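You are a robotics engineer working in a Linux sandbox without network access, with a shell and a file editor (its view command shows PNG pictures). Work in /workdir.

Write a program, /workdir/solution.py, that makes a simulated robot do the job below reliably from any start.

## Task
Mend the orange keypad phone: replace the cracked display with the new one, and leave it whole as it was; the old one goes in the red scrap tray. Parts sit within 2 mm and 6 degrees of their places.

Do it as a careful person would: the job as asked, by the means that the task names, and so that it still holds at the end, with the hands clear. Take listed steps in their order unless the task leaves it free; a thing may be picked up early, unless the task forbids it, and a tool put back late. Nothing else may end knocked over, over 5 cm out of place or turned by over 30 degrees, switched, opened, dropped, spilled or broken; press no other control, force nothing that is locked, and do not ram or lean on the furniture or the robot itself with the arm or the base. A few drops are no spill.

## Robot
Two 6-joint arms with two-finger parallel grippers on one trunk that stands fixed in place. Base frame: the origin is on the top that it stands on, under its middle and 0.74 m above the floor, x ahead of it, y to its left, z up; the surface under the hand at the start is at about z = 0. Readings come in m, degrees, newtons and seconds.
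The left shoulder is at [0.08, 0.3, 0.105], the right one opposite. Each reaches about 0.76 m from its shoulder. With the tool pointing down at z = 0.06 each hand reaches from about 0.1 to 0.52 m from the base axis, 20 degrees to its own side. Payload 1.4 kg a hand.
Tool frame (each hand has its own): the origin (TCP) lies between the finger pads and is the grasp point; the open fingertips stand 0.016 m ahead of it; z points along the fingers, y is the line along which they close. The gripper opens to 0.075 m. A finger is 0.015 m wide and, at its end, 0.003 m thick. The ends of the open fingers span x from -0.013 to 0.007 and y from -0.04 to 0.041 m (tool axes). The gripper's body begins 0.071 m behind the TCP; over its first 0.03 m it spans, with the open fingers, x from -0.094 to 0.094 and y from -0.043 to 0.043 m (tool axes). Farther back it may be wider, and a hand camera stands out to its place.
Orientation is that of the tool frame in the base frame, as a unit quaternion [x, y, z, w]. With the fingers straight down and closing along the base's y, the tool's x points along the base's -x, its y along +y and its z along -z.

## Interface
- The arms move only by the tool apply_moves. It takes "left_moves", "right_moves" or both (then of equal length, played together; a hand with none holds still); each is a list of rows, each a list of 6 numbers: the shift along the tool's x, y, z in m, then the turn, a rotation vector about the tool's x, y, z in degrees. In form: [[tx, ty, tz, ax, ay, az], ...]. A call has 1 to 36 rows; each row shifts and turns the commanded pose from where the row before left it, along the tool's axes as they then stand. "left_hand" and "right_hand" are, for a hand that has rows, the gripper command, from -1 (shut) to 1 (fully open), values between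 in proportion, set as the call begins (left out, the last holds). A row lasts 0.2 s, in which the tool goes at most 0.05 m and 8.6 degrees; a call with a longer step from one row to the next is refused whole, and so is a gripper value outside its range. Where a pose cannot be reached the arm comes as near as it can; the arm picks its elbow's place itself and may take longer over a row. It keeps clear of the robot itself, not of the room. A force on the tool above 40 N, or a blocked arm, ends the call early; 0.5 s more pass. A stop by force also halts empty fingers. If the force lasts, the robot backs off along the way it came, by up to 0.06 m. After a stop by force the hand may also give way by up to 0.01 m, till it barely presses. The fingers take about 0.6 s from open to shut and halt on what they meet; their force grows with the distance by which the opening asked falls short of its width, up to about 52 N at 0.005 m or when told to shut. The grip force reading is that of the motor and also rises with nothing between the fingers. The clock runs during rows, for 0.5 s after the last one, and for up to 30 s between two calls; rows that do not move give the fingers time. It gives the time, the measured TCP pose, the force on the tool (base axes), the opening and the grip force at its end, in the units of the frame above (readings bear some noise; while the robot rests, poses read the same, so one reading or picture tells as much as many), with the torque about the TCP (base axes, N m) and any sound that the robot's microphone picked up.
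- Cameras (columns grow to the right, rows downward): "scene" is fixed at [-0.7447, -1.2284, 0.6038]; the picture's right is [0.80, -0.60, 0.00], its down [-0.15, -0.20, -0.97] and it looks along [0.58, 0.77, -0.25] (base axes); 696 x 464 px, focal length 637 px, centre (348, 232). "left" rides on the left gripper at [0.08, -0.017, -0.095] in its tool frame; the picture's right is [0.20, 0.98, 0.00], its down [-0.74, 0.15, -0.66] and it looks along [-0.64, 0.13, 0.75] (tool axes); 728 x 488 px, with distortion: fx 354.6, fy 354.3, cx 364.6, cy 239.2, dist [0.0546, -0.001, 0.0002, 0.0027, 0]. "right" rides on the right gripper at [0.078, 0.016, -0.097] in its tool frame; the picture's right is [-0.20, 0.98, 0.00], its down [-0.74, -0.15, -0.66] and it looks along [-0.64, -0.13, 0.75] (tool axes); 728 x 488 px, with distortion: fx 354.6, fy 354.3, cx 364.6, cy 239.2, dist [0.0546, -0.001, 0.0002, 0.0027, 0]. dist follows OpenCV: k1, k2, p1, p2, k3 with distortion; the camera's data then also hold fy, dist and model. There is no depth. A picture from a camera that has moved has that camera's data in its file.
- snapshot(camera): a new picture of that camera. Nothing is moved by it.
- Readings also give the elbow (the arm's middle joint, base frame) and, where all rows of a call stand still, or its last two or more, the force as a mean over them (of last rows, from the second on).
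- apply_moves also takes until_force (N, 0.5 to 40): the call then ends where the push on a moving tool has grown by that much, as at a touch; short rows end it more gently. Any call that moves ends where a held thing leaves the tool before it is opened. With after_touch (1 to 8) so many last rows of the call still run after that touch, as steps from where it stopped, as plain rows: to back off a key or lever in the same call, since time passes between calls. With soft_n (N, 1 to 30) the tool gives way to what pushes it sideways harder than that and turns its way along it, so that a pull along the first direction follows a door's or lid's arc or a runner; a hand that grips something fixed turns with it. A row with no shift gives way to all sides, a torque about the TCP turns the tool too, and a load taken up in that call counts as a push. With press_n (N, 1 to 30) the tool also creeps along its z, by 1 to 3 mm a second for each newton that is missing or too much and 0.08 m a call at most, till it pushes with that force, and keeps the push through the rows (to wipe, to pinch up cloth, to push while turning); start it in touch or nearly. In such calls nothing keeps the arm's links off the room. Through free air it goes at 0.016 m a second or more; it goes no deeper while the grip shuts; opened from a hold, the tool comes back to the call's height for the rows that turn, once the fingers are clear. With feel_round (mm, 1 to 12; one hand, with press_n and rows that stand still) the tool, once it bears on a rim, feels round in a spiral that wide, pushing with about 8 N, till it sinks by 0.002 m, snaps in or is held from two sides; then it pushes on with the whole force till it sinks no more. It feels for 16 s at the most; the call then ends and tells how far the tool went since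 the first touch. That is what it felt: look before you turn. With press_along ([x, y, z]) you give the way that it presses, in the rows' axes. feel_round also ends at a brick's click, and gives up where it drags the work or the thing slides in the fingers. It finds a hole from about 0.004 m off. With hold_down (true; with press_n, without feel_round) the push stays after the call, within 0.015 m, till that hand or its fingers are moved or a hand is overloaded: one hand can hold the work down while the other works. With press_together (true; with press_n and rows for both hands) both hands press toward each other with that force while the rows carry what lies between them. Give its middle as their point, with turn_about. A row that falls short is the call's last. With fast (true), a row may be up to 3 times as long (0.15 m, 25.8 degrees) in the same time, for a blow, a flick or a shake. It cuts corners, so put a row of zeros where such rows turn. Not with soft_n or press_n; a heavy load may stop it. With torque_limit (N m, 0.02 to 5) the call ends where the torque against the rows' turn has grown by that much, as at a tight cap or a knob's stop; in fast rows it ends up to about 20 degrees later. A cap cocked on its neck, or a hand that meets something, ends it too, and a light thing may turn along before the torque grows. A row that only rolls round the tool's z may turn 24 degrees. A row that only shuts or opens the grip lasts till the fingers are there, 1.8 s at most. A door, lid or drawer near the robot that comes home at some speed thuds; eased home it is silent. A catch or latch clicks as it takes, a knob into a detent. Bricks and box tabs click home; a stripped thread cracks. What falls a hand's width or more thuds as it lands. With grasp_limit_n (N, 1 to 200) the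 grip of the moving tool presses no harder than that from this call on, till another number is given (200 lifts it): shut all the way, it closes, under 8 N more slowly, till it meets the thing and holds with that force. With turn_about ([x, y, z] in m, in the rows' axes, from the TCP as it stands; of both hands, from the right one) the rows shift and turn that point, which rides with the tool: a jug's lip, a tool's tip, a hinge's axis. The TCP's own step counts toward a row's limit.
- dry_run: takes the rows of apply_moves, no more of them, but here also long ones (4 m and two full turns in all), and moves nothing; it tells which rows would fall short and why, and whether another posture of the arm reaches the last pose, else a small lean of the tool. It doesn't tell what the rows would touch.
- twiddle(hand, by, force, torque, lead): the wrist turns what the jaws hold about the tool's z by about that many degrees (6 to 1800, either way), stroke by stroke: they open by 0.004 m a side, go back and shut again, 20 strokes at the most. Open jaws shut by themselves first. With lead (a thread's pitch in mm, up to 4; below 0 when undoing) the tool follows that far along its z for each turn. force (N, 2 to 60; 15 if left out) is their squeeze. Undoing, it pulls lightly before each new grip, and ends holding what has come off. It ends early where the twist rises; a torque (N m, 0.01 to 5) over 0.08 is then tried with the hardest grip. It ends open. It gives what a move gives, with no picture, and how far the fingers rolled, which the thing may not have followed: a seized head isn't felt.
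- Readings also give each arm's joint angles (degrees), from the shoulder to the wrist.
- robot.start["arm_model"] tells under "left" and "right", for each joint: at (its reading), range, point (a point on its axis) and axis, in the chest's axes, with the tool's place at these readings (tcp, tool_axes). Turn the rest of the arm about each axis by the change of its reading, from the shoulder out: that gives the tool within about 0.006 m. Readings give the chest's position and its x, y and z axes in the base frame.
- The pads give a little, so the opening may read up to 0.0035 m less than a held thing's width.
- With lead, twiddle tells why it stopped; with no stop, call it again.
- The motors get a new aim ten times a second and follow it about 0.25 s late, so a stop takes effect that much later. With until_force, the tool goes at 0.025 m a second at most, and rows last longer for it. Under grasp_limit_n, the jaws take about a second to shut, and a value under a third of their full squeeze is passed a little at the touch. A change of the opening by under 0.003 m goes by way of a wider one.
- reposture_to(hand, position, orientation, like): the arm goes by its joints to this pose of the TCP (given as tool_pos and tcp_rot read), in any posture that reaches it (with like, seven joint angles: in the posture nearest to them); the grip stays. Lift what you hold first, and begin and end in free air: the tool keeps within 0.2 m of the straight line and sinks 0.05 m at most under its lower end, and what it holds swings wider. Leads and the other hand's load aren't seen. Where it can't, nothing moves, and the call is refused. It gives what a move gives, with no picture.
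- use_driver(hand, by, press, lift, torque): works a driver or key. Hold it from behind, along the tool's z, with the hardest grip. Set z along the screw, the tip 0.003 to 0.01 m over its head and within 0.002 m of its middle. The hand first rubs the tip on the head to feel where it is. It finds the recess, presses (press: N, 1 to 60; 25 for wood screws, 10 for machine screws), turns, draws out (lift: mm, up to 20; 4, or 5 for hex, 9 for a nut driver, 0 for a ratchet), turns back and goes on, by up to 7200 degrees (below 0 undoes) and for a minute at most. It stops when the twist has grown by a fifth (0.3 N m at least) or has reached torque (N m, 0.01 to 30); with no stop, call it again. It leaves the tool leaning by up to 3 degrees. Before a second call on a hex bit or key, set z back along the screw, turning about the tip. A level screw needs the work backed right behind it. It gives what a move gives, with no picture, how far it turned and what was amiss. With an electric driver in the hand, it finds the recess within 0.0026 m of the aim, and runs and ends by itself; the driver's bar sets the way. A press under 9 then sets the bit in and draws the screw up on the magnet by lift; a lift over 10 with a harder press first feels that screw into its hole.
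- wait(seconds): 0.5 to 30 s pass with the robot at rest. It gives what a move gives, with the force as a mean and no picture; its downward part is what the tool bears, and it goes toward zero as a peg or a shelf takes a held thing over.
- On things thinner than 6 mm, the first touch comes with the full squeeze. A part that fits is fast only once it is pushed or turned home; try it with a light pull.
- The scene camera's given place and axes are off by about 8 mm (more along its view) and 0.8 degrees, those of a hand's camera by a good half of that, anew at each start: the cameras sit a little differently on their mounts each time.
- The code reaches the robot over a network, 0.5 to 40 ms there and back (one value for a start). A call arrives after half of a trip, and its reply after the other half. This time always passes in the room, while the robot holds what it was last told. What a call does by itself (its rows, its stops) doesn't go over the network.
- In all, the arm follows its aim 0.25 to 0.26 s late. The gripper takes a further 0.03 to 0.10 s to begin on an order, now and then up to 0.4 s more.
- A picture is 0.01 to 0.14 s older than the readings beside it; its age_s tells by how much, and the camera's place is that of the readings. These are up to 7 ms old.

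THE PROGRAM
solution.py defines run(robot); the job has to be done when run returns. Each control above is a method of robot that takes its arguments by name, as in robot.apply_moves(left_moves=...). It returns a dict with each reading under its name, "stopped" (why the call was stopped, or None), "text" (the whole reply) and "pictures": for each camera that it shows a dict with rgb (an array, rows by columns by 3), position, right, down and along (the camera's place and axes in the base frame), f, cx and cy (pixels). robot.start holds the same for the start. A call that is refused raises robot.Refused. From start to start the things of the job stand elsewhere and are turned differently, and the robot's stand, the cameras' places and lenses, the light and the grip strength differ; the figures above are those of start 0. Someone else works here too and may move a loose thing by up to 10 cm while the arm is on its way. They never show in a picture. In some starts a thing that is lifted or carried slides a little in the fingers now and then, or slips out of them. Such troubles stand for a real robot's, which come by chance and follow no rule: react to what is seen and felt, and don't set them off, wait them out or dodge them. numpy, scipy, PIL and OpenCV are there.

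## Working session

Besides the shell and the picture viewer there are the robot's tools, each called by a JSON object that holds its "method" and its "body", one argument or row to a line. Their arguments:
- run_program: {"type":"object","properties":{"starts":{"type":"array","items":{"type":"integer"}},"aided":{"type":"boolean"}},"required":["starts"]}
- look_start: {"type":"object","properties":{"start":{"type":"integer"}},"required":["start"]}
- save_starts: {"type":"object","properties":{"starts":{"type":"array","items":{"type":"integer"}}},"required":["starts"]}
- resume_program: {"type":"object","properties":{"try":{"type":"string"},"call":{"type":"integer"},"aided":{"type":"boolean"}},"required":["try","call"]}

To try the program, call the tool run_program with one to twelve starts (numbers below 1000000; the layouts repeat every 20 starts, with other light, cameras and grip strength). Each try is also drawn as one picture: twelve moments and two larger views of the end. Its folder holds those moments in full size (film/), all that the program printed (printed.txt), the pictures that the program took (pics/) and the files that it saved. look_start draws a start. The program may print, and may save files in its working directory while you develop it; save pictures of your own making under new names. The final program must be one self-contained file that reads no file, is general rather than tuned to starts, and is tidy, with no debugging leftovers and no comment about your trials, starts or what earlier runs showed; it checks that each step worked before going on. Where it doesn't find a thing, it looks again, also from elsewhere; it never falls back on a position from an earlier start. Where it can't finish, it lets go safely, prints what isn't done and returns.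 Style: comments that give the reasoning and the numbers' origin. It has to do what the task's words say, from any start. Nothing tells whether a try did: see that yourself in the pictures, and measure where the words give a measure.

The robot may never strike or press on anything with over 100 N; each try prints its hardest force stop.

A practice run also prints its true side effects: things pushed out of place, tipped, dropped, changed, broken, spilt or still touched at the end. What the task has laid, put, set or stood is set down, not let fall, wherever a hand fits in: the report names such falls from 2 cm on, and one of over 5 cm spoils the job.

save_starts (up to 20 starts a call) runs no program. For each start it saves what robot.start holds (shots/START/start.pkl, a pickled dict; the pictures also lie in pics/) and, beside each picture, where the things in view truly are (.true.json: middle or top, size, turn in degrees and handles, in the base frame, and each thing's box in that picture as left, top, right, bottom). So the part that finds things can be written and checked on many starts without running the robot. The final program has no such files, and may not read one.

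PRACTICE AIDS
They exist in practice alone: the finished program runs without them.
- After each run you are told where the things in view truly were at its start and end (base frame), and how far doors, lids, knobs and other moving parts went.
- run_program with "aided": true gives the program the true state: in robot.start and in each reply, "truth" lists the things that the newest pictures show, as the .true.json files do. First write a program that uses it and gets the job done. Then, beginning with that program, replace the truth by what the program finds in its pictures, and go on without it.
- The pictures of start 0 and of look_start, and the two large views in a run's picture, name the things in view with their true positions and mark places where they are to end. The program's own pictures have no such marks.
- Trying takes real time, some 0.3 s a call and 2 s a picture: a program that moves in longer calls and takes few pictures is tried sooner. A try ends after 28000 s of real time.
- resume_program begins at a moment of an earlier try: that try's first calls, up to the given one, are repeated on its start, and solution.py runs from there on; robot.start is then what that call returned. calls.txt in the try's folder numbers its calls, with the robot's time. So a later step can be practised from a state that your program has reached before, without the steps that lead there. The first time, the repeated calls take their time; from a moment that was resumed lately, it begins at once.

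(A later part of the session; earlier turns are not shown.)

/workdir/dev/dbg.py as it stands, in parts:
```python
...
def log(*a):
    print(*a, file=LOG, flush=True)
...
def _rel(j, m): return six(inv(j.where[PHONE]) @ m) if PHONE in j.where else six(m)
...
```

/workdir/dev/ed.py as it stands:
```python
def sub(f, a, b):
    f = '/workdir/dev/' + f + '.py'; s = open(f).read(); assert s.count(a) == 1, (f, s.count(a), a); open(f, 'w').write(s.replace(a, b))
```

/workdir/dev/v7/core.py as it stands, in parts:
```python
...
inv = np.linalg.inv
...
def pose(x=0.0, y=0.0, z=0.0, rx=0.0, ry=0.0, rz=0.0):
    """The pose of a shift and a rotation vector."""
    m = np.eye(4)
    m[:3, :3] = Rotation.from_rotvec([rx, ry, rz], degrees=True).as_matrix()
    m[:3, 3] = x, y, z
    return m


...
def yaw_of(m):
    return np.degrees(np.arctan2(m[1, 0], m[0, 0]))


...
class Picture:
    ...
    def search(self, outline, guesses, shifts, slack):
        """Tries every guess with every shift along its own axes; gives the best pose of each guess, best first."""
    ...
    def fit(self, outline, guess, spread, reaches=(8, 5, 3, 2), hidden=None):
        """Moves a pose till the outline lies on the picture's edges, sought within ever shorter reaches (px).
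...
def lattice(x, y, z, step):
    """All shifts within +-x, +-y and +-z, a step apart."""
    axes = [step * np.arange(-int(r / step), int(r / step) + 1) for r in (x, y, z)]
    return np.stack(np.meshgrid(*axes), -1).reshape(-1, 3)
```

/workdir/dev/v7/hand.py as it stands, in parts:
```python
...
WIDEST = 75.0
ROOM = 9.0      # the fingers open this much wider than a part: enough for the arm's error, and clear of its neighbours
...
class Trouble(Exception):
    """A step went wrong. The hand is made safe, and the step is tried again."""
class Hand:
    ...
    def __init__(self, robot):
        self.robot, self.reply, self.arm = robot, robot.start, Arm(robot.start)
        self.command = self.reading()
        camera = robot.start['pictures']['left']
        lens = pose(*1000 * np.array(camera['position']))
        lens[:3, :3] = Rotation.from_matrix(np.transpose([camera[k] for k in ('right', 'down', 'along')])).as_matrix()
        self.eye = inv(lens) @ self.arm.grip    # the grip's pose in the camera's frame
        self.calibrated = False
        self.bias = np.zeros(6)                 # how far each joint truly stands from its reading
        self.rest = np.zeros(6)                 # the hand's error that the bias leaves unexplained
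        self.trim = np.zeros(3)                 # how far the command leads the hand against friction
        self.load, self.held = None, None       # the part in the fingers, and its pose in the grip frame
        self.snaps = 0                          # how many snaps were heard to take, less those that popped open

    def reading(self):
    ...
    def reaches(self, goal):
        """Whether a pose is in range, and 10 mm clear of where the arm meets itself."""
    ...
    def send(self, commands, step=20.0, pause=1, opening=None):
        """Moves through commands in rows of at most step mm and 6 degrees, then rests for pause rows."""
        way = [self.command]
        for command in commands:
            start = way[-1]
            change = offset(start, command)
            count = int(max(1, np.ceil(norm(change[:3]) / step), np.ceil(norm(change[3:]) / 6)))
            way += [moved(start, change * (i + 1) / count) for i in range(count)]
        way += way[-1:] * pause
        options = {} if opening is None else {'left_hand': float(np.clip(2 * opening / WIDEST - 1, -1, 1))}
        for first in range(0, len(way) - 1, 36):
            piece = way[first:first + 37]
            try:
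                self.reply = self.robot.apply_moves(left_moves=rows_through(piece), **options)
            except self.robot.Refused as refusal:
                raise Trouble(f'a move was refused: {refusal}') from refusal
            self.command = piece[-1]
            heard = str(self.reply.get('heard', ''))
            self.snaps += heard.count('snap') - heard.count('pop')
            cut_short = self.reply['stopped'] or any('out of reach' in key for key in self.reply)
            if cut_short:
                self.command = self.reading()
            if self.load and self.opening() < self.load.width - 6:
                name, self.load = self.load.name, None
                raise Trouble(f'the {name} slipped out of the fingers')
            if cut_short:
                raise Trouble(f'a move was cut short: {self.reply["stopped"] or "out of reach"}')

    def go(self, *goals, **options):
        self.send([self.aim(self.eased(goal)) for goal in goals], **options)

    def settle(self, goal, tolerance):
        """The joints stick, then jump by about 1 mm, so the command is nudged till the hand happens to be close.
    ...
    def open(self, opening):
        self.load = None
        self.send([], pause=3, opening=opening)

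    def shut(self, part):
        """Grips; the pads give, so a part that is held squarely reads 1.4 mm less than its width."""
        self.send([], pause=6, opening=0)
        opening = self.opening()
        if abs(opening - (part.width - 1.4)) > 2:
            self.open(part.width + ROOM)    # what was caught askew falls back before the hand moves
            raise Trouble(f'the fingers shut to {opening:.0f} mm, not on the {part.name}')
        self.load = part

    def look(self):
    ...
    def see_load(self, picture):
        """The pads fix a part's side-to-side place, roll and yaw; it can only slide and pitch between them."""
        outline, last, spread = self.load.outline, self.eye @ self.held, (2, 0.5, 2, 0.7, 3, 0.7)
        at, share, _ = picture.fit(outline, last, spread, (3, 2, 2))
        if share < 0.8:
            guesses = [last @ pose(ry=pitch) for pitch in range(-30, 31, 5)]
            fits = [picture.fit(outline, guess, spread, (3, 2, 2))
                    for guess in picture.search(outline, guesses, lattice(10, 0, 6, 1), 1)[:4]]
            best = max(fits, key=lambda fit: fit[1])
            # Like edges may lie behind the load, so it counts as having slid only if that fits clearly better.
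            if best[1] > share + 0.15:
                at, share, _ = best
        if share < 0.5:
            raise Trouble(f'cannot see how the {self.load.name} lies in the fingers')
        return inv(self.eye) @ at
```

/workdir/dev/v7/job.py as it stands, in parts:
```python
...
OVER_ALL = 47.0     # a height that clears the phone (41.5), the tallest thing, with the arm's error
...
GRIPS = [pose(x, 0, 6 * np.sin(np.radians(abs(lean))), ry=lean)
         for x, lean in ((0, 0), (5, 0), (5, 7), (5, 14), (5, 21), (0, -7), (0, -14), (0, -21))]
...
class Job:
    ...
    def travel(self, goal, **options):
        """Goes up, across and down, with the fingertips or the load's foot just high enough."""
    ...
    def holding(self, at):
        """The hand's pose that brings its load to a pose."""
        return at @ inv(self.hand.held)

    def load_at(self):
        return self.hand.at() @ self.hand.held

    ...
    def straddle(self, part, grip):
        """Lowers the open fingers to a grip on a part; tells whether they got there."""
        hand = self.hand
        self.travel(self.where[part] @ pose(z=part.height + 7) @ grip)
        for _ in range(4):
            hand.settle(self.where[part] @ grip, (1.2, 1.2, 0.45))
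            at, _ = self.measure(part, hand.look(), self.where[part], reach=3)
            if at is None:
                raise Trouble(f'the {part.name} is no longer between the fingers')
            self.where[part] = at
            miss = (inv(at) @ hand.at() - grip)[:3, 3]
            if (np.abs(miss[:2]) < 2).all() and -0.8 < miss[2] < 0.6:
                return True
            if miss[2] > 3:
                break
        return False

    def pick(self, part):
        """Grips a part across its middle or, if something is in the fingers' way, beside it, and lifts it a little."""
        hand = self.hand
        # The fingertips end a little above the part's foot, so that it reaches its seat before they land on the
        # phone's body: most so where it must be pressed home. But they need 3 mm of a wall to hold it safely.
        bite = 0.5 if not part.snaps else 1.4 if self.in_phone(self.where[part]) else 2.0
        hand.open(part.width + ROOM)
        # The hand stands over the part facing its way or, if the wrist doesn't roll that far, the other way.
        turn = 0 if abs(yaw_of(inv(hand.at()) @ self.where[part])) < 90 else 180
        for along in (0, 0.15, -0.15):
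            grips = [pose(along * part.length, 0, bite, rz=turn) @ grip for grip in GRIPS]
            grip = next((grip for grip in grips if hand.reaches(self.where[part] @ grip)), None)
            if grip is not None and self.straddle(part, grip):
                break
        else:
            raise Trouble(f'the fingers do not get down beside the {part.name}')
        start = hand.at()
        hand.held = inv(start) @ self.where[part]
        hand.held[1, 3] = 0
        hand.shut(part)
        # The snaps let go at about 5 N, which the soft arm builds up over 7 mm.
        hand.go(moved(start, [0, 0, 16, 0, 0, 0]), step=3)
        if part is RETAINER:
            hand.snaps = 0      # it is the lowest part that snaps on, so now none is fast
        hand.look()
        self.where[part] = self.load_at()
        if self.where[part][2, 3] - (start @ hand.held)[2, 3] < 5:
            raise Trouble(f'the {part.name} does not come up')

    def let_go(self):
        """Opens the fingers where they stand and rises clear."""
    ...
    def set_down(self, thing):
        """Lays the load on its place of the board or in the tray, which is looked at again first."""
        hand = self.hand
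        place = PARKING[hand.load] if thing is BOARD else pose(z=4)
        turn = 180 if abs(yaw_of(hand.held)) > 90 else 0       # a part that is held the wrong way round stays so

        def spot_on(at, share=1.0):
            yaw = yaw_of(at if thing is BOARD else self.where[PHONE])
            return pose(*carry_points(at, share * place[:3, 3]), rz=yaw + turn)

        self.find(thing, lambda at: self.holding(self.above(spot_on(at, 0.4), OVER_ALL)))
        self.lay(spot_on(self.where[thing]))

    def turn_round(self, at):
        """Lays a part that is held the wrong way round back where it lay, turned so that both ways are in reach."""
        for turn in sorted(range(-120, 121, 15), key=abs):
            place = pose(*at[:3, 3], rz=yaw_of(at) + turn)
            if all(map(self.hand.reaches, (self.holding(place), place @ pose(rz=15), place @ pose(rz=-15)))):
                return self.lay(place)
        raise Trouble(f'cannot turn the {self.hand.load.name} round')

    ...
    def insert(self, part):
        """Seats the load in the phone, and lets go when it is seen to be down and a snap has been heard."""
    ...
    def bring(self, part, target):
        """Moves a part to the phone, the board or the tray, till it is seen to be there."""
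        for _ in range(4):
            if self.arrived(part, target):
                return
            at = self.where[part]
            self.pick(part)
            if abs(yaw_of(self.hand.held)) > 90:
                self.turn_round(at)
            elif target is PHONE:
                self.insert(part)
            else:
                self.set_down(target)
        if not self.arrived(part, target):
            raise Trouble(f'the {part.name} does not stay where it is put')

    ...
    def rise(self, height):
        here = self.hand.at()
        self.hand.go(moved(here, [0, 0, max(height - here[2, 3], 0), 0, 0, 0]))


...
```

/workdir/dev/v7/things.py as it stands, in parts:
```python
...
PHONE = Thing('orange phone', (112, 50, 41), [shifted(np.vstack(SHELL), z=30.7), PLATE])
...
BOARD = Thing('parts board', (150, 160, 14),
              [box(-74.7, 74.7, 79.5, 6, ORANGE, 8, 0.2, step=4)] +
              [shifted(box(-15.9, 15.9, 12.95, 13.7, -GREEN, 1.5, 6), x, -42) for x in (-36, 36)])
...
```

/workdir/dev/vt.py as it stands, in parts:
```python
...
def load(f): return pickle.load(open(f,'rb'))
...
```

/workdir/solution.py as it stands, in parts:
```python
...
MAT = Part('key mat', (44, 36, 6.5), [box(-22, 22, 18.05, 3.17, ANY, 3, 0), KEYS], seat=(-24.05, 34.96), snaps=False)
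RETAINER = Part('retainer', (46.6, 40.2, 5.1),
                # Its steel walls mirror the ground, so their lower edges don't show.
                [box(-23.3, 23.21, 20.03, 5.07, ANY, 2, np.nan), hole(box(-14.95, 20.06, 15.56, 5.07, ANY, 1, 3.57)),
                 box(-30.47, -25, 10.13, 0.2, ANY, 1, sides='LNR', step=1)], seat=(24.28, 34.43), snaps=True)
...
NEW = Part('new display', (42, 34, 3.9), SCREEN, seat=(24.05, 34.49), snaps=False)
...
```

```bash
cd /workdir && cat dev/core.py dev/things.py; cat dev/drop.py; cat dev/mk.sh; cat dev/dbg.py | head -80
```

```text
"""Mends the orange keypad phone with the left arm.

The front cover, the key mat and the retainer come off and wait on the parts board, the cracked display goes in the
scrap tray, and the new display and the three parts go back in.

The arm's readings are some millimetres and degrees off, while the parts have 0.3 mm of play. So every move is aimed
by the hand's camera, which fits known outlines to the edges in its pictures, and the last half millimetre is left
to the phone's own guides and snaps. After each step the part is looked at again; what went wrong is done anew.
"""
import cv2
import numpy as np
from scipy.spatial.transform import Rotation

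# ------------------------------------------------------------------ geometry
# Lengths are in mm and angles in degrees; a pose is a 4 x 4 matrix.

inv = np.linalg.inv
norm = np.linalg.norm


def pose(x=0.0, y=0.0, z=0.0, rx=0.0, ry=0.0, rz=0.0):
    """The pose of a shift and a rotation vector."""
    m = np.eye(4)
    m[:3, :3] = Rotation.from_rotvec([rx, ry, rz], degrees=True).as_matrix()
    m[:3, 3] = x, y, z
    return m


def six(m):
    """The shift and the rotation vector of a pose."""
    return np.r_[m[:3, 3], Rotation.from_matrix(m[:3, :3]).as_rotvec(degrees=True)]


def carry_points(m, points):
    return np.asarray(points, float) @ m[:3, :3].T + m[:3, 3]


def yaw_of(m):
    return np.degrees(np.arctan2(m[1, 0], m[0, 0]))


# ------------------------------------------------------------------ outlines
# An outline is a table with one row for each point on a thing's edges:
# place (3), direction (3; seen from above the inside lies on its left),
# colour weights (3; on log RGB, the inside scores higher), and the height of the
# edge that shows instead where the wall faces the camera (nan: none shows).

BRIGHT = np.array([1, 1, 1]) / 3
DARK = -BRIGHT
ORANGE = np.array([1.0, 0, -1])
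RED = np.array([1.0, -1, 0])
GREEN = np.array([-0.5, 1, -0.5])
BLUE = np.array([0.0, -1, 1])
ANY = np.zeros(3)       # any change counts: for grey things, which may be lighter or darker than the ground


def line(a, b, colour, low=None, step=1.5):
    a, b = np.array(a, float), np.array(b, float)
    n = max(1, int(round(norm(b - a) / step)))
    points = a + np.outer((np.arange(n) + 0.5) / n, b - a)
    foot = points[:, 2] if low is None else np.full(n, low)
    return np.c_[points, np.tile(np.r_[(b - a) / norm(b - a), colour], (n, 1)), foot]


def arc(x, y, z, radius, start, end, colour, low=None, step=1.5):
    n = max(2, int(round(np.radians(end - start) * radius / step)))
    t = np.radians(start + (end - start) * (np.arange(n) + 0.5) / n)
    return np.c_[x + radius * np.cos(t), y + radius * np.sin(t), np.full(n, z), -np.sin(t), np.cos(t),
                 np.zeros(n), np.tile(colour, (n, 1)), np.full(n, z if low is None else low)]


def box(x0, x1, half, z, colour, radius=1.0, low=None, sides='FLNR', step=1.5):
    """The Far, Left, Near and Right edges of a rectangle; small corners are left out."""
    r = radius
    ends = {'F': ((x1, r - half), (x1, half - r)), 'L': ((x1 - r, half), (x0 + r, half)),
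            'N': ((x0, half - r), (x0, r - half)), 'R': ((x0 + r, -half), (x1 - r, -half))}
    rows = [line((*ends[s][0], z), (*ends[s][1], z), colour, low, step) for s in sides]
    if r > 3:
        middles = (x1 - r, half - r), (x0 + r, half - r), (x0 + r, r - half), (x1 - r, r - half)
        rows += [arc(*m, z, r, 90 * i, 90 * i + 90, colour, low, step) for i, m in enumerate(middles)]
    return np.vstack(rows)


def hole(outline):
    """The same edges as the rim of an opening: their walls face inward."""
    return outline * np.r_[1, 1, 1, -1, -1, -1, 1, 1, 1, 1]


# ------------------------------------------------------------------ pictures

class Picture:
    """A picture with its lens. Poses given to it are in the camera's frame."""

    def __init__(self, data):
        self.rgb = np.ascontiguousarray(data['rgb']).astype(np.float32)
        self.focal = np.array([data['f'], data.get('fy', data['f'])])
        self.centre = np.array([data['cx'], data['cy']])
        self.dist = np.array(data.get('dist', np.zeros(5)), float)
        self.hidden = np.zeros(self.rgb.shape[:2], np.uint8)
        self.maps = {}

    def project(self, points):
        depth = np.maximum(points[..., 2], 1.0)
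        x, y = points[..., 0] / depth, points[..., 1] / depth
        k1, k2, p1, p2, k3 = self.dist
        r = np.minimum(x * x + y * y, 4.0)      # the lens formula holds only within the view
        gain = 1 + r * (k1 + r * (k2 + r * k3))
        return np.stack([x * gain + 2 * p1 * x * y + p2 * (r + 2 * x * x),
                         y * gain + 2 * p2 * x * y + p1 * (r + 2 * y * y)], -1) * self.focal + self.centre

    def sample(self, image, uv, outside=0):
        uv = uv.astype(np.float32)
        return cv2.remap(image, uv[..., 0], uv[..., 1], cv2.INTER_LINEAR,
                         borderMode=cv2.BORDER_CONSTANT, borderValue=(outside,) * 3)

    def shadow(self, at, solids, margin=2):
        """The pixels that convex solids (lists of corners) cover, and a margin all round."""
        mask = np.zeros_like(self.hidden)
        for corners in solids:
            hull = cv2.convexHull(self.project(carry_points(at, corners)).round().astype(np.int32))
            cv2.fillConvexPoly(mask, hull, 255)
            cv2.polylines(mask, [hull], True, 255, 2 * margin + 1)
        return mask

    def hide(self, at, solids):
        self.hidden |= self.shadow(at, solids)
        self.maps.clear()

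    def colours(self, at, points):
        """The log colours at those of some points that are in view."""
        uv = self.project(carry_points(at, points))[None]
        return np.log(self.sample(self.rgb, uv)[self.sample(self.hidden, uv, 255) == 0] + 15)

    def edges_in_view(self, outline, at, hidden=None):
        """An outline's points (with a mask, the visible ones), with their pixels, outward normals and colours."""
        points, along = outline[:, :3].copy(), outline[:, 3:6]
        eye = inv(at)[:3, 3] - points
        facing = eye[:, 0] * along[:, 1] - eye[:, 1] * along[:, 0] > 0
        points[facing, 2] = outline[facing, 9]
        keep = np.isfinite(points[:, 2])
        points, along, colour = points[keep], along[keep], outline[keep, 6:9]
        uv = self.project(carry_points(at, points))
        way = self.project(carry_points(at, points + 0.1 * along)) - uv
        way /= norm(way, axis=1, keepdims=True) + 1e-9
        normal = np.c_[-way[:, 1], way[:, 0]]
        if hidden is None:
            return points, uv, normal, colour
        keep = self.sample(hidden, uv[None] + np.array([-2.5, 0, 2.5])[:, None, None] * normal, 255).max(0) == 0
        return points[keep], uv[keep], normal[keep], colour[keep]

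    def find_edges(self, uv, normal, colour, reach, hidden):
        """For each point the offset (px, along its normal) and the contrast of the best edge."""
        steps = np.arange(-reach - 3, reach + 3.1, 0.5)
        line_uv = uv[:, None] + steps[:, None] * normal[:, None]
        side = (normal[:, ::-1] * [1, -1])[:, None]
        rgb = sum(self.sample(self.rgb, line_uv + k * side) for k in (-1, 0, 1)) / 3
        # Ratios of colours don't change with light or colour cast; 15 levels damp the grain in the dark.
        logs = np.log(rgb + 15)
        change = logs[:, 4:-8] - logs[:, 8:-4]
        fall = np.where(colour.any(1)[:, None], np.einsum('nsc,nc->ns', change, colour), np.abs(change).max(2))
        fall[(self.sample(hidden, line_uv, 255) > 0)[:, 6:-6]] = 0
        padded = np.pad(fall, ((0, 0), (1, 1)), mode='edge')
        peak = (fall >= padded[:, :-2]) & (fall >= padded[:, 2:])
        nearness = 1 - 0.6 * np.abs(steps[6:-6]) / reach
        best = np.argmax(peak * np.tanh(fall / 0.3) * nearness, axis=1)
        rows = np.arange(len(uv))
        # The log pulls a peak toward the dark side, so the edge is placed where the plain colours cross halfway.
        near = rgb[rows[:, None], best[:, None] + 6 + np.arange(-3, 4)]
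        jump = near[:, 0] - near[:, -1]
        share = np.einsum('nsc,nc->ns', near - near[:, -1:], jump) / ((jump ** 2).sum(1)[:, None] + 1e-6)
        return steps[best + 6] + 0.5 * (share.clip(0, 1).sum(1) - 3.5), fall[rows, best]

    def votes(self, colour, slack):
        """For 16 directions, a map of how well an edge of that colour within slack px faces that way."""
        key = (*colour, slack)
        if key not in self.maps:
            logs = np.log(cv2.GaussianBlur(self.rgb, (0, 0), 0.8) + 15)
            slopes = np.stack([cv2.Sobel(logs, -1, *order) / 8 for order in ((1, 0), (0, 1))])
            if colour.any():
                gx, gy = slopes @ colour.astype(np.float32)
            else:
                gx, gy = np.take_along_axis(slopes, np.square(slopes).sum(0).argmax(2)[None, ..., None], 3)[..., 0]
            # A slope of 0.035 a pixel, about three times the grain's, counts half.
            power = (gx * gx + gy * gy) * (self.hidden == 0)
            strength, facing = power / (power + 0.035 ** 2), sector(-gx, -gy)
            disc = cv2.getStructuringElement(cv2.MORPH_ELLIPSE, (2 * slack + 1,) * 2)
            maps = np.stack([cv2.dilate(strength * (facing == k), disc) for k in range(16)])
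            if not colour.any():
                maps = np.maximum(maps, np.roll(maps, 8, 0))
            maps = np.maximum(maps, 0.8 * np.maximum(np.roll(maps, 1, 0), np.roll(maps, -1, 0)))
            # Clutter has edges in all directions: less the mean, it scores nothing.
            self.maps[key] = np.pad((100 * (maps - maps.mean(0))).astype(np.int8), ((0, 0), (1, 1), (1, 1)))
        return self.maps[key]

    def search(self, outline, guesses, shifts, slack):
        """Tries every guess with every shift along its own axes; gives the best pose of each guess, best first."""
        colours = np.unique(outline[:, 6:9], axis=0)
        maps = np.stack([self.votes(colour, slack) for colour in colours])
        rows, columns = maps.shape[2:]
        found = []
        for guess in guesses:
            points, uv, normal, colour = self.edges_in_view(outline, guess)
            slopes = np.stack([self.project(carry_points(guess, points + axis)) - uv for axis in np.eye(3)])
            u = np.clip(uv[:, 0] + 1.5 + shifts @ slopes[..., 0], 0, columns - 1).astype(int)
            v = np.clip(uv[:, 1] + 1.5 + shifts @ slopes[..., 1], 0, rows - 1).astype(int)
            layer = 16 * norm(colour[:, None] - colours, axis=2).argmin(1) + sector(*normal.T)
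            scores = maps.take((layer * rows + v) * columns + u).mean(1)
            found.append((scores.max(), guess @ pose(*shifts[scores.argmax()])))
        return [at for _, at in sorted(found, key=lambda item: -item[0])]

    def fit(self, outline, guess, spread, reaches=(8, 5, 3, 2), hidden=None):
        """Moves a pose till the outline lies on the picture's edges, sought within ever shorter reaches (px).

        spread says how far the guess may be off, along and about the thing's own axes. Returns the pose,
        the share of the visible points that lie within half the last reach of an edge, and their number."""
        hidden = self.hidden if hidden is None else self.hidden | hidden
        at, stiffness = guess, np.diag(1 / np.square(np.array(spread, float)))
        for reach in reaches:
            points, uv, normal, colour = self.edges_in_view(outline, at, hidden)
            if len(points) < 12:
                return at, 0.0, 0
            offset, contrast = self.find_edges(uv, normal, colour, reach, hidden)
            goal = uv + offset[:, None] * normal
            # Neighbouring points err alike, so each counts as if good to only 1 px.
            trust = np.clip((contrast - 0.03) / 0.1, 0, 1)
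            for width in (0.6 * reach, 0.4 * reach, 0.3 * reach):
                here = self.project(carry_points(at, points))
                miss = ((goal - here) * normal).sum(1)
                slopes = np.stack([((self.project(carry_points(at @ nudge, points)) - here) * normal).sum(1)
                                   for nudge in NUDGES], 1) / 0.01
                weight = trust / (1 + (miss / width) ** 2) ** 2
                step = np.linalg.solve(slopes.T @ (slopes * weight[:, None]) + stiffness,
                                       slopes.T @ (weight * miss) - stiffness @ six(inv(guess) @ at))
                at = at @ pose(*step)
        hits = (trust > 0.3) & (np.abs(miss - slopes @ step) < reaches[-1] / 2)
        return at, hits.mean(), int(hits.sum())


NUDGES = [pose(*row) for row in 0.01 * np.eye(6)]


def sector(x, y):
    """Which of 16 directions a vector is nearest to."""
    return np.round(np.arctan2(y, x) * 8 / np.pi).astype(int) % 16


def lattice(x, y, z, step):
    """All shifts within +-x, +-y and +-z, a step apart."""
    axes = [step * np.arange(-int(r / step), int(r / step) + 1) for r in (x, y, z)]
    return np.stack(np.meshgrid(*axes), -1).reshape(-1, 3)


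# ------------------------------------------------------------------ the things
# The sizes are the things' own, measured in calibrated pictures to about 0.2 mm. Each thing's origin is
# the middle of its foot; x runs along the phone from the keypad to the display.

def shifted(outline, x=0.0, y=0.0, z=0.0):
    return outline + np.r_[x, y, z, np.zeros(6), z]


def block(x0, x1, y0, y1, z0, z1):
    return [(x, y, z) for x in (x0, x1) for y in (y0, y1) for z in (z0, z1)]


class Thing:
    """What a thing looks like, its size, and the heights at which its foot may lie."""

    def __init__(self, name, size, outline, level=0.0):
        self.name, self.outline, self.level = name, np.vstack(outline), level
        self.length, self.width, self.height = size
        self.solids = [block(-self.length / 2, self.length / 2, -self.width / 2, self.width / 2, 0, self.height)]


class Part(Thing):
    """A part of the phone. It lies loose between guides or snaps on; its seat is given in the phone's frame."""

    def __init__(self, name, size, outline, seat, snaps):
        super().__init__(name, size, outline, level=7.0)
        self.seat, self.snaps = pose(seat[0], 0, seat[1]), snaps


KEYS = np.vstack([shifted(box(-3.39, 3.39, 4.86, 6.29, BRIGHT, 1.2, np.nan), 7.914 * i, 10.867 * j)
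                  for i in range(-2, 3) for j in (-1, 0, 1)])
SHELL = [box(-56, 56, 24.97, 9.65, ORANGE, 11.46, 0, step=2), box(5.69, 47.06, 18.7, 10.3, -ORANGE, 2.5)]
SCREEN = [box(-21, 21, 16.98, 3.9, BRIGHT, 1.5, 0), box(-14.64, 19.62, 15.38, 3.62, DARK),
          box(-20.49, -16.39, 8.85, 3.9, ORANGE, 0.6, step=0.7)]

COVER = Part('front cover', (112, 50, 10.3), SHELL + [hole(box(-44.6, -3.5, 16.5, 10.3, ORANGE, 2, 8.8, step=2))],
             seat=(0, 30.7), snaps=True)
COVER.solids = [block(-56, -44, -25, 25, 0, 10.3), block(-4, 56, -25, 25, 0, 10.3),
                block(-56, 56, 16.5, 25, 0, 10.3), block(-56, 56, -25, -16.5, 0, 10.3)]
MAT = Part('key mat', (44, 36, 6.5), [box(-22, 22, 18.05, 3.17, ANY, 3, 0), KEYS], seat=(-24.05, 34.96), snaps=False)
RETAINER = Part('retainer', (46.6, 40.2, 5.1),
                # Its steel walls mirror the ground, so their lower edges don't show.
                [box(-23.3, 23.21, 20.03, 5.07, ANY, 2, np.nan), hole(box(-14.95, 20.06, 15.56, 5.07, ANY, 1, 3.57)),
                 box(-30.47, -25, 10.13, 0.2, ANY, 1, sides='LNR', step=1)], seat=(24.28, 34.43), snaps=True)
RETAINER.solids.append(block(-31, -23, -10.3, 10.3, 0, 1))
OLD = Part('cracked display', (42, 34, 3.9), SCREEN, seat=(24.05, 34.49), snaps=False)
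NEW = Part('new display', (42, 34, 3.9), SCREEN, seat=(24.05, 34.49), snaps=False)

# The phone's frame is that of its clamp: a blue plate with four screws, which bears the green body.
PLATE = np.vstack([box(-84.6, 84.6, 39.67, 7.6, BLUE, 5, 0.85, step=2.5)] +
                  [arc(78.86 * i, 33.97 * j, 9.14, 3, 0, 360, BRIGHT, step=1.8) for i in (-1, 1) for j in (-1, 1)])
RIM = box(-53.5, 53.5, 22.47, 34, GREEN, 8.9, step=2)
DOMES = np.vstack([arc(9 * i - 40.5, 11 * j, 34.63, 2.68, 0, 360, DARK, step=2) for i in range(4) for j in (-1, 0, 1)])
SEATED_KEYS = shifted(KEYS, x=-24.05, z=34.96)
PHONE = Thing('orange phone', (112, 50, 41), [shifted(np.vstack(SHELL), z=30.7), PLATE])

TRAY = Thing('scrap tray', (91, 110, 18.3), [box(-45.7, 45.7, 55, 18.3, RED, 12, 3, step=2.5)])
TRAY.outline[np.abs(TRAY.outline[:, 1]) < 27, 9] = np.nan      # a white label hides the foot of a long wall
BOARD = Thing('parts board', (150, 160, 14),
              [box(-74.7, 74.7, 79.5, 6, ORANGE, 8, 0.2, step=4)] +
              [shifted(box(-15.9, 15.9, 12.95, 13.7, -GREEN, 1.5, 6), x, -42) for x in (-36, 36)])


# Where each part waits on the board: clear of the others by the fingers' room. The mat lies on a pad;
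# the other two lie flat, since a pad would pass through their windows.
PARKING = {COVER: pose(-18, 55, 6), MAT: pose(36, -46, 13.7), RETAINER: pose(48, 6, 6), NEW: pose(-36, -42, 13.7)}


def cracked(picture, at):
    """Cracks are thin bright lines over more than a twentieth of the glass; glare and reflections are broad."""
    x, y = np.meshgrid(np.arange(-12, 17, 0.5), np.arange(-13, 13, 0.5))
    uv = picture.project(carry_points(at, np.dstack([x, y, np.full_like(x, 3.62)])))
    grey = np.log(picture.sample(picture.rgb, uv).mean(2) + 15)
    lines = cv2.morphologyEx(cv2.blur(grey, (2, 2)), cv2.MORPH_TOPHAT, np.ones((7, 7), np.uint8))
    return (lines > 0.15)[picture.sample(picture.hidden, uv, 255) == 0].mean() > 0.05


def red_all_round(picture, at):
    """Whether the tray's floor lies round a place. It has twice as much red as green, the bench and boards less."""
    floor = picture.colours(at, lattice(30, 40, 0, 5))
    return len(floor) > 20 and np.median(floor @ RED) > 0.35


def key_tint(picture, at):
    """How much redder the mat's "end" key is than its green "call" key: over 0.1, but 0 for any other two keys."""
    end, call = (picture.colours(at, lattice(2, 4, 0, 0.5) + [15.83, y, 6.29]) for y in (-10.87, 10.87))
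    return (end @ RED).mean() - (call @ RED).mean() if len(end) and len(call) else 0.0


def looks_right(thing, picture, at):
    """Tells things of a like outline apart by what lies within it."""
    if thing in (OLD, NEW):
        return cracked(picture, at) == (thing is OLD)
    if thing is TRAY:
        return red_all_round(picture, at @ pose(z=4))
    if thing is RETAINER:
        # The cover's window and the display's seat have the same size, but orange or green round them.
        frame = picture.colours(at, [(x, y, 4.7) for x in range(-22, 23, 2) for y in (-19, 19)] +
                                [(-22, y, 4.7) for y in range(-18, 19, 2)])
        return len(frame) > 15 and np.percentile(frame @ ORANGE, 80) < 0.45 and np.median(frame @ GREEN) < 0.2
    return True

# ---- development only: lets the load fall once in mid-carry
_send = Hand.send; DROP = {}
def _dsend(self, commands, step=20.0, pause=1, opening=None):
    if not DROP:
        rng = np.random.default_rng(int(self.robot.start['pictures']['left']['rgb'].astype(np.int64).sum() % 100003))
        DROP.update(k=int(rng.integers(8)), f=rng.uniform(0.15, 0.95))
    if self.load and len(commands) > 5 and step == 25:
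        DROP['k'] -= 1
        if DROP['k'] == -1:
            n = int(DROP['f'] * len(commands)); part = self.load
            _send(self, commands[:n + 1], step, 0); log('DROP', part.name, _rel(STATE['job'], self.at() @ self.held))
            self.robot.apply_moves(left_moves=[[0] * 6] * 2, left_hand=float(2 * (part.width + 6) / 75 - 1))
            self.robot.apply_moves(left_moves=[[0] * 6] * 4, left_hand=-1)
            commands = commands[n + 1:]
    return _send(self, commands, step, pause, opening)
Hand.send = _dsend
#!/bin/bash
cd /workdir; if [ "$1" = final ]; then cat dev/core.py dev/things.py dev/hand.py dev/job.py > solution.py; else cat dev/core.py dev/things.py dev/hand.py dev/job.py dev/dbg.py > solution.py; fi
python3 -c "import ast;ast.parse(open('solution.py').read())"


# ---- development only
import pickle, time, traceback
np.set_printoptions(precision=1, suppress=True, linewidth=200)
LOG = open('log.txt', 'w'); STATE = dict(n=0, call=0, job=None, t0=time.time())
def log(*a):
    print(*a, file=LOG, flush=True)
def _wrap(cls, name, after=None, before=None):
    f = getattr(cls, name)
    def g(self, *a, **k):
        if before: before(self, *a, **k)
        r = f(self, *a, **k)
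        if after: after(self, r, *a, **k)
        return r
    setattr(cls, name, g)
def _init(self, r, *a): STATE['job'] = self
_wrap(Job, '__init__', _init)
_P = Picture.__init__
def _pinit(self, data):
    _P(self, data); STATE['n'] += 1; self.n = STATE['n']; j = STATE['job']
    if j:
        h = j.hand
        pickle.dump(dict(pic={k: v for k, v in data.items() if k != 'rgb'}, eye=h.eye, at=h.at(), w=h.opening(), load=h.load and h.load.name, held=h.held,
                         where={t.name: m for t, m in j.where.items()}, fitted=[p.name for p in j.fitted], png=cv2.imencode('.png', data['rgb'][..., ::-1])[1]), open('p%03d.pkl' % self.n, 'wb'))
Picture.__init__ = _pinit
FITS = []
_wrap(Picture, 'fit', lambda s, r, o, *a, **k: FITS.append((r[1], r[2], r[2] / len(o))))
def _best():
    b = max(FITS, key=lambda f: f[0] * f[1]) if FITS else (0, 0, 0); FITS.clear(); return '%.2f/%.2f' % (b[0], b[2])
_clear = lambda *a, **k: FITS.clear()
def _rel(j, m): return six(inv(j.where[PHONE]) @ m) if PHONE in j.where else six(m)
_wrap(Job, 'measure', lambda s, r, t, p, g, **k: log('  p%d measure' % p.n, t.name, _best(), 'guess', _rel(s, g)[[0, 1, 2, 5]], None if r[0] is None else _rel(s, r[0]), 'hand', None if r[0] is None else six(inv(r[0]) @ s.hand.at())), _clear)
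_wrap(Job, 'sight_phone', lambda s, r, p, *a, **k: log('  p%d phone' % p.n, _best(), 'rest', s.hand.rest), _clear)
_wrap(Hand, 'see_load', lambda s, r, p: log('  p%d held' % p.n, _best(), six(r)), _clear)
_wrap(Job, 'misfit', lambda s, r, p, at: log('  misfit', p.name, '%.2f %.2f' % r, six(inv(s.where[PHONE] @ p.seat) @ at), s.hand.snaps, 'IN' if s.hand.load else 'FREE'))
_wrap(Hand, 'shut', lambda s, r, p: log('  shut %.1f' % s.opening()))
_wrap(Job, 'survey', lambda s, r: log('bias', s.hand.bias, 'phone', six(s.where[PHONE]), 'eye', six(inv(s.hand.eye))))
for _n in ('bring', 'pick', 'insert', 'set_down', 'free_hand', 'let_go', 'turn_round'):
    _wrap(Job, _n, None, lambda s, *a, _n=_n: log('%s t=%.0f real=%.0f c%d' % (_n, s.hand.reply['time_s'], time.time() - STATE['t0'], STATE['call']), *[x.name for x in a if isinstance(x, Thing)]))
_T = Trouble.__init__
def _tinit(self, m):
    _T(self, m); r = STATE['job'].hand.reply; log('TROUBLE', m, '| t', r['time_s'], 'stopped', r['stopped'], 'heard', r.get('heard'), 'hand', _rel(STATE['job'], STATE['job'].hand.at()))
Trouble.__init__ = _tinit

MOVES = open('moves.txt', 'w')
class _Spy:
    def __init__(self, r): self.r = r; self.n = 0
    def __getattr__(self, k):
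        f = getattr(self.r, k)
        if k in ('start', 'Refused'): return f
        def g(**a):
            r = f(**a); self.n += 1
            if k == 'apply_moves':
                ex = {q: v for q, v in r.items() if v and not q.startswith(('left_', 'right', 'chest', 'left joints', 'text', 'time', 'pictures', 'stops so', 'head'))}
                print(self.n, r['time_s'], len(a['left_moves']), a.get('left_hand'), r['left_tool_pos'], r['left_wrist_force'], r['left_opening'], r['left_grip_force'], ex or '', file=MOVES, flush=True)
                if ex and list(ex) != ['heard']: log('  REPLY', self.n, ex)
                elif ex: log('  heard', ex['heard'])
            STATE['call'] = self.n
            return r
        return g
_run = run
def run(robot):
    try: _run(_Spy(robot))
    finally: log('END t=%.0f real=%.0f' % (STATE['job'].hand.reply['time_s'], time.time() - STATE['t0']))
```

```bash
cd /workdir && mkdir -p dev/v7 && cp dev/core.py dev/things.py dev/hand.py dev/job.py dev/v7/ && cat dev/ed.py && python3 - <<'EOF'
exec(open('/workdir/dev/ed.py').read())
sub('hand', """        self.load, self.held = None, None       # the part in the fingers, and its pose in the grip frame
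""", """        self.load, self.held = None, None       # the part in the fingers, and its pose in the grip frame
        self.span = 0.0                         # its size between the pads
""")
sub('hand', "self.opening() < self.load.width - 6", "self.opening() < self.span - 6")
sub('hand', '''    def shut(self, part):
        """Grips; the pads give, so a part that is held squarely reads 1.4 mm less than its width."""
        self.send([], pause=6, opening=0)
        opening = self.opening()
        if abs(opening - (part.width - 1.4)) > 2:
            self.open(part.width + ROOM)    # what was caught askew falls back before the hand moves
            raise Trouble(f'the fingers shut to {opening:.0f} mm, not on the {part.name}')
        self.load = part
''', '''    def shut(self, part, span):
        """Grips; the pads give, so a part that is held squarely reads 1.4 mm less than its size."""
        self.send([], pause=6, opening=0)
        opening = self.opening()
        if abs(opening - (span - 1.4)) > 2:
            self.open(span + ROOM)      # what was caught askew falls back before the hand moves
            raise Trouble(f'the fingers shut to {opening:.0f} mm, not on the {part.name}')
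        self.load, self.span = part, span

    def quarters(self):
        """How the load is turned in the fingers: 0 as it goes in, 1 if held by its ends, 2 the wrong way round."""
        return round(abs(yaw_of(self.held)) / 90)
''')
sub('hand', """        outline, last, spread = self.load.outline, self.eye @ self.held, (2, 0.5, 2, 0.7, 3, 0.7)
        at, share, _ = picture.fit(outline, last, spread, (3, 2, 2))
        if share < 0.8:
            guesses = [last @ pose(ry=pitch) for pitch in range(-30, 31, 5)]
            fits = [picture.fit(outline, guess, spread, (3, 2, 2))
                    for guess in picture.search(outline, guesses, lattice(10, 0, 6, 1), 1)[:4]]
""", """        axes = [1, 0, 2] if self.quarters() == 1 else [0, 1, 2]
        spread = np.array([(2, 0.5, 2), (0.7, 3, 0.7)])[:, axes].ravel()
        outline, last = self.load.outline, self.eye @ self.held
        at, share, _ = picture.fit(outline, last, spread, (3, 2, 2))
        if share < 0.8:
            guesses = [last @ pose(0, 0, 0, *pitch) for pitch in lattice(0, 30, 0, 5)[:, axes]]
            fits = [picture.fit(outline, guess, spread, (3, 2, 2))
                    for guess in picture.search(outline, guesses, lattice(10, 0, 6, 1)[:, axes], 1)[:4]]
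""")
sub('job', '''        """Grips a part across its middle or, if something is in the fingers' way, beside it, and lifts it a little."""
''', '''        """Grips a part and lifts it a little: across its middle or, if the fingers are blocked, beside it or by its ends."""
''')
sub('job', """        hand.open(part.width + ROOM)
        # The hand stands over the part facing its way or, if the wrist doesn't roll that far, the other way.
        turn = 0 if abs(yaw_of(inv(hand.at()) @ self.where[part])) < 90 else 180
        for along in (0, 0.15, -0.15):
            grips = [pose(along * part.length, 0, bite, rz=turn) @ grip for grip in GRIPS]
            grip = next((grip for grip in grips if hand.reaches(self.where[part] @ grip)), None)
            if grip is not None and self.straddle(part, grip):
                break
""", """        # The hand stands over the part facing its way or, if the wrist doesn't roll that far, the other way.
        facing = 0 if abs(yaw_of(inv(hand.at()) @ self.where[part])) < 90 else 180
        ways = [(along * part.length, facing, part.width) for along in (0, 0.15, -0.15)]
        if part.length + ROOM < WIDEST:
            ways += [(0, turn, part.length) for turn in (90, -90)]
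        for along, turn, span in ways:
            grips = [pose(along, 0, bite, rz=turn) @ grip for grip in GRIPS]
            grip = next((grip for grip in grips if hand.reaches(self.where[part] @ grip)), None)
            if grip is not None and self.straddle(part, grip, span):
                break
""")
sub('job', "        hand.shut(part)\n", "        hand.shut(part, span)\n")
sub('job', "        hand.open(part.width + ROOM)\n        hand.go(*[moved", "        hand.open(hand.span + ROOM)\n        hand.go(*[moved")
sub('job', """        turn = 180 if abs(yaw_of(hand.held)) > 90 else 0       # a part that is held the wrong way round stays so
""", """        turn = 180 if hand.quarters() == 2 else 0       # a part that is held the wrong way round stays so
""")
sub('job', """            if abs(yaw_of(self.hand.held)) > 90:
                self.turn_round(at)
            elif target is PHONE:
                self.insert(part)
            else:
                self.set_down(target)
""", """            if self.hand.quarters() == 2:
                self.turn_round(at)
            elif target is not PHONE:
                self.set_down(target)
            elif self.hand.quarters() == 1:
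                self.set_down(BOARD)    # there the fingers have room at its sides
            else:
                self.insert(part)
""")
EOF
grep -n "def straddle" -A8 dev/job.py
```

```text
def sub(f, a, b):
    f = '/workdir/dev/' + f + '.py'; s = open(f).read(); assert s.count(a) == 1, (f, s.count(a), a); open(f, 'w').write(s.replace(a, b))
245:    def straddle(self, part, grip):
246-        """Lowers the open fingers to a grip on a part; tells whether they got there."""
247-        hand = self.hand
248-        self.travel(self.where[part] @ pose(z=part.height + 7) @ grip)
249-        for _ in range(4):
250-            hand.settle(self.where[part] @ grip, (1.2, 1.2, 0.45))
251-            at, _ = self.measure(part, hand.look(), self.where[part], reach=3)
252-            if at is None:
253-                raise Trouble(f'the {part.name} is no longer between the fingers')
```

```bash
cd /workdir && python3 - <<'EOF'
exec(open('/workdir/dev/ed.py').read())
sub('job', '''    def straddle(self, part, grip):
        """Lowers the open fingers to a grip on a part; tells whether they got there."""
        hand = self.hand
''', '''    def straddle(self, part, grip, span):
        """Lowers the open fingers to a grip on a part; tells whether they got there, and else rises again."""
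        hand = self.hand
        hand.open(span + ROOM)
''')
sub('job', """            if miss[2] > 3:
                break
        return False
""", """            if miss[2] > 3:
                break
        self.rise(OVER_ALL + 4)
        return False
""")
sub('job', '''        """Grips a part and lifts it a little: across its middle or, if the fingers are blocked, beside it or by its ends."""
''', '''        """Grips a part across its middle (if something is in the way, beside it or by its ends) and lifts it."""
''')
EOF
cat > dev/hug.py <<'EOF'

# ---- development only: lets one part fall hard against the clamp's plate instead of inserting it
_insert = Job.insert; HUG = {}
def _hinsert(self, part):
    if not HUG:
        rng = np.random.default_rng(int(self.hand.robot.start['pictures']['left']['rgb'].astype(np.int64).sum() % 100003))
        HUG.update(part=[NEW, RETAINER, MAT][int(rng.integers(3))], x=rng.uniform(0, 50), yaw=rng.uniform(-8, 8))
    if part is HUG['part'] and 'done' not in HUG:
        HUG['done'] = 1
        at = self.where[PHONE] @ pose(HUG['x'], 39.67 + part.width / 2 + 2 + abs(HUG['yaw']) * 0.3, 10, rz=HUG['yaw'])
        self.travel(self.holding(at)); self.hand.settle(self.holding(at), 1)
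        log('HUG', part.name, _rel(self, self.load_at()))
        self.let_go()
        raise Trouble('hug')
    return _insert(self, part)
Job.insert = _hinsert
EOF
sed -i 's/_wrap(Hand, .shut., lambda s, r, p: /_wrap(Hand, "shut", lambda s, r, p, w: /' dev/dbg.py && dev/mk.sh && cat dev/hug.py >> solution.py && grep -n "shut" dev/dbg.py; awk 'length>120' dev/job.py dev/hand.py; cat dev/sum.sh
```

```text
37:_wrap(Hand, "shut", lambda s, r, p, w: log('  shut %.1f' % s.opening()))
#!/bin/bash
for d in /workdir/runs/$1_*; do echo "== $(basename $d) $(grep END $d/log.txt) n=$(ls $d/p*.pkl | wc -l)"; grep -E "^TROUBLE|REPLY" $d/log.txt | grep -v "head pan" | head -12 | cut -c1-${2:-140}; grep "heard" $d/log.txt | grep -v "head pan\|TROUBLE\|heard pop$\|heard snap$" | cut -c1-100; grep -E "misfit.* -?[0-9]\.[0-9]* -?[0-9]\.[0-9]* \[" $d/log.txt | awk '{for(i=1;i<=NF;i++) if($i ~ /^[0-9-]/){printf "%s %s/%s%s ", substr($(i-1),1,3), $i, $(i+1), ($NF=="IN"?"":"f"); break}} END{print ""}'; done
```

```bash
cd /workdir && sed -i "s/yaw=rng.uniform(-8, 8))/yaw=rng.uniform(-8, 8), side=[1, -1][int(rng.integers(2))])/; s/39.67 + part.width \/ 2 + 2 + abs(HUG\['yaw'\]) \* 0.3,/HUG['side'] * (39.67 + part.width \/ 2 + 2 + abs(HUG['yaw']) * 0.3),/" dev/hug.py && cat dev/hug.py && dev/mk.sh && cat dev/hug.py >> solution.py
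```

```text
# ---- development only: lets one part fall hard against the clamp's plate instead of inserting it
_insert = Job.insert; HUG = {}
def _hinsert(self, part):
    if not HUG:
        rng = np.random.default_rng(int(self.hand.robot.start['pictures']['left']['rgb'].astype(np.int64).sum() % 100003))
        HUG.update(part=[NEW, RETAINER, MAT][int(rng.integers(3))], x=rng.uniform(0, 50), yaw=rng.uniform(-8, 8), side=[1, -1][int(rng.integers(2))])
    if part is HUG['part'] and 'done' not in HUG:
        HUG['done'] = 1
        at = self.where[PHONE] @ pose(HUG['x'], HUG['side'] * (39.67 + part.width / 2 + 2 + abs(HUG['yaw']) * 0.3), 10, rz=HUG['yaw'])
        self.travel(self.holding(at)); self.hand.settle(self.holding(at), 1)
        log('HUG', part.name, _rel(self, self.load_at()))
        self.let_go()
        raise Trouble('hug')
    return _insert(self, part)
Job.insert = _hinsert
```

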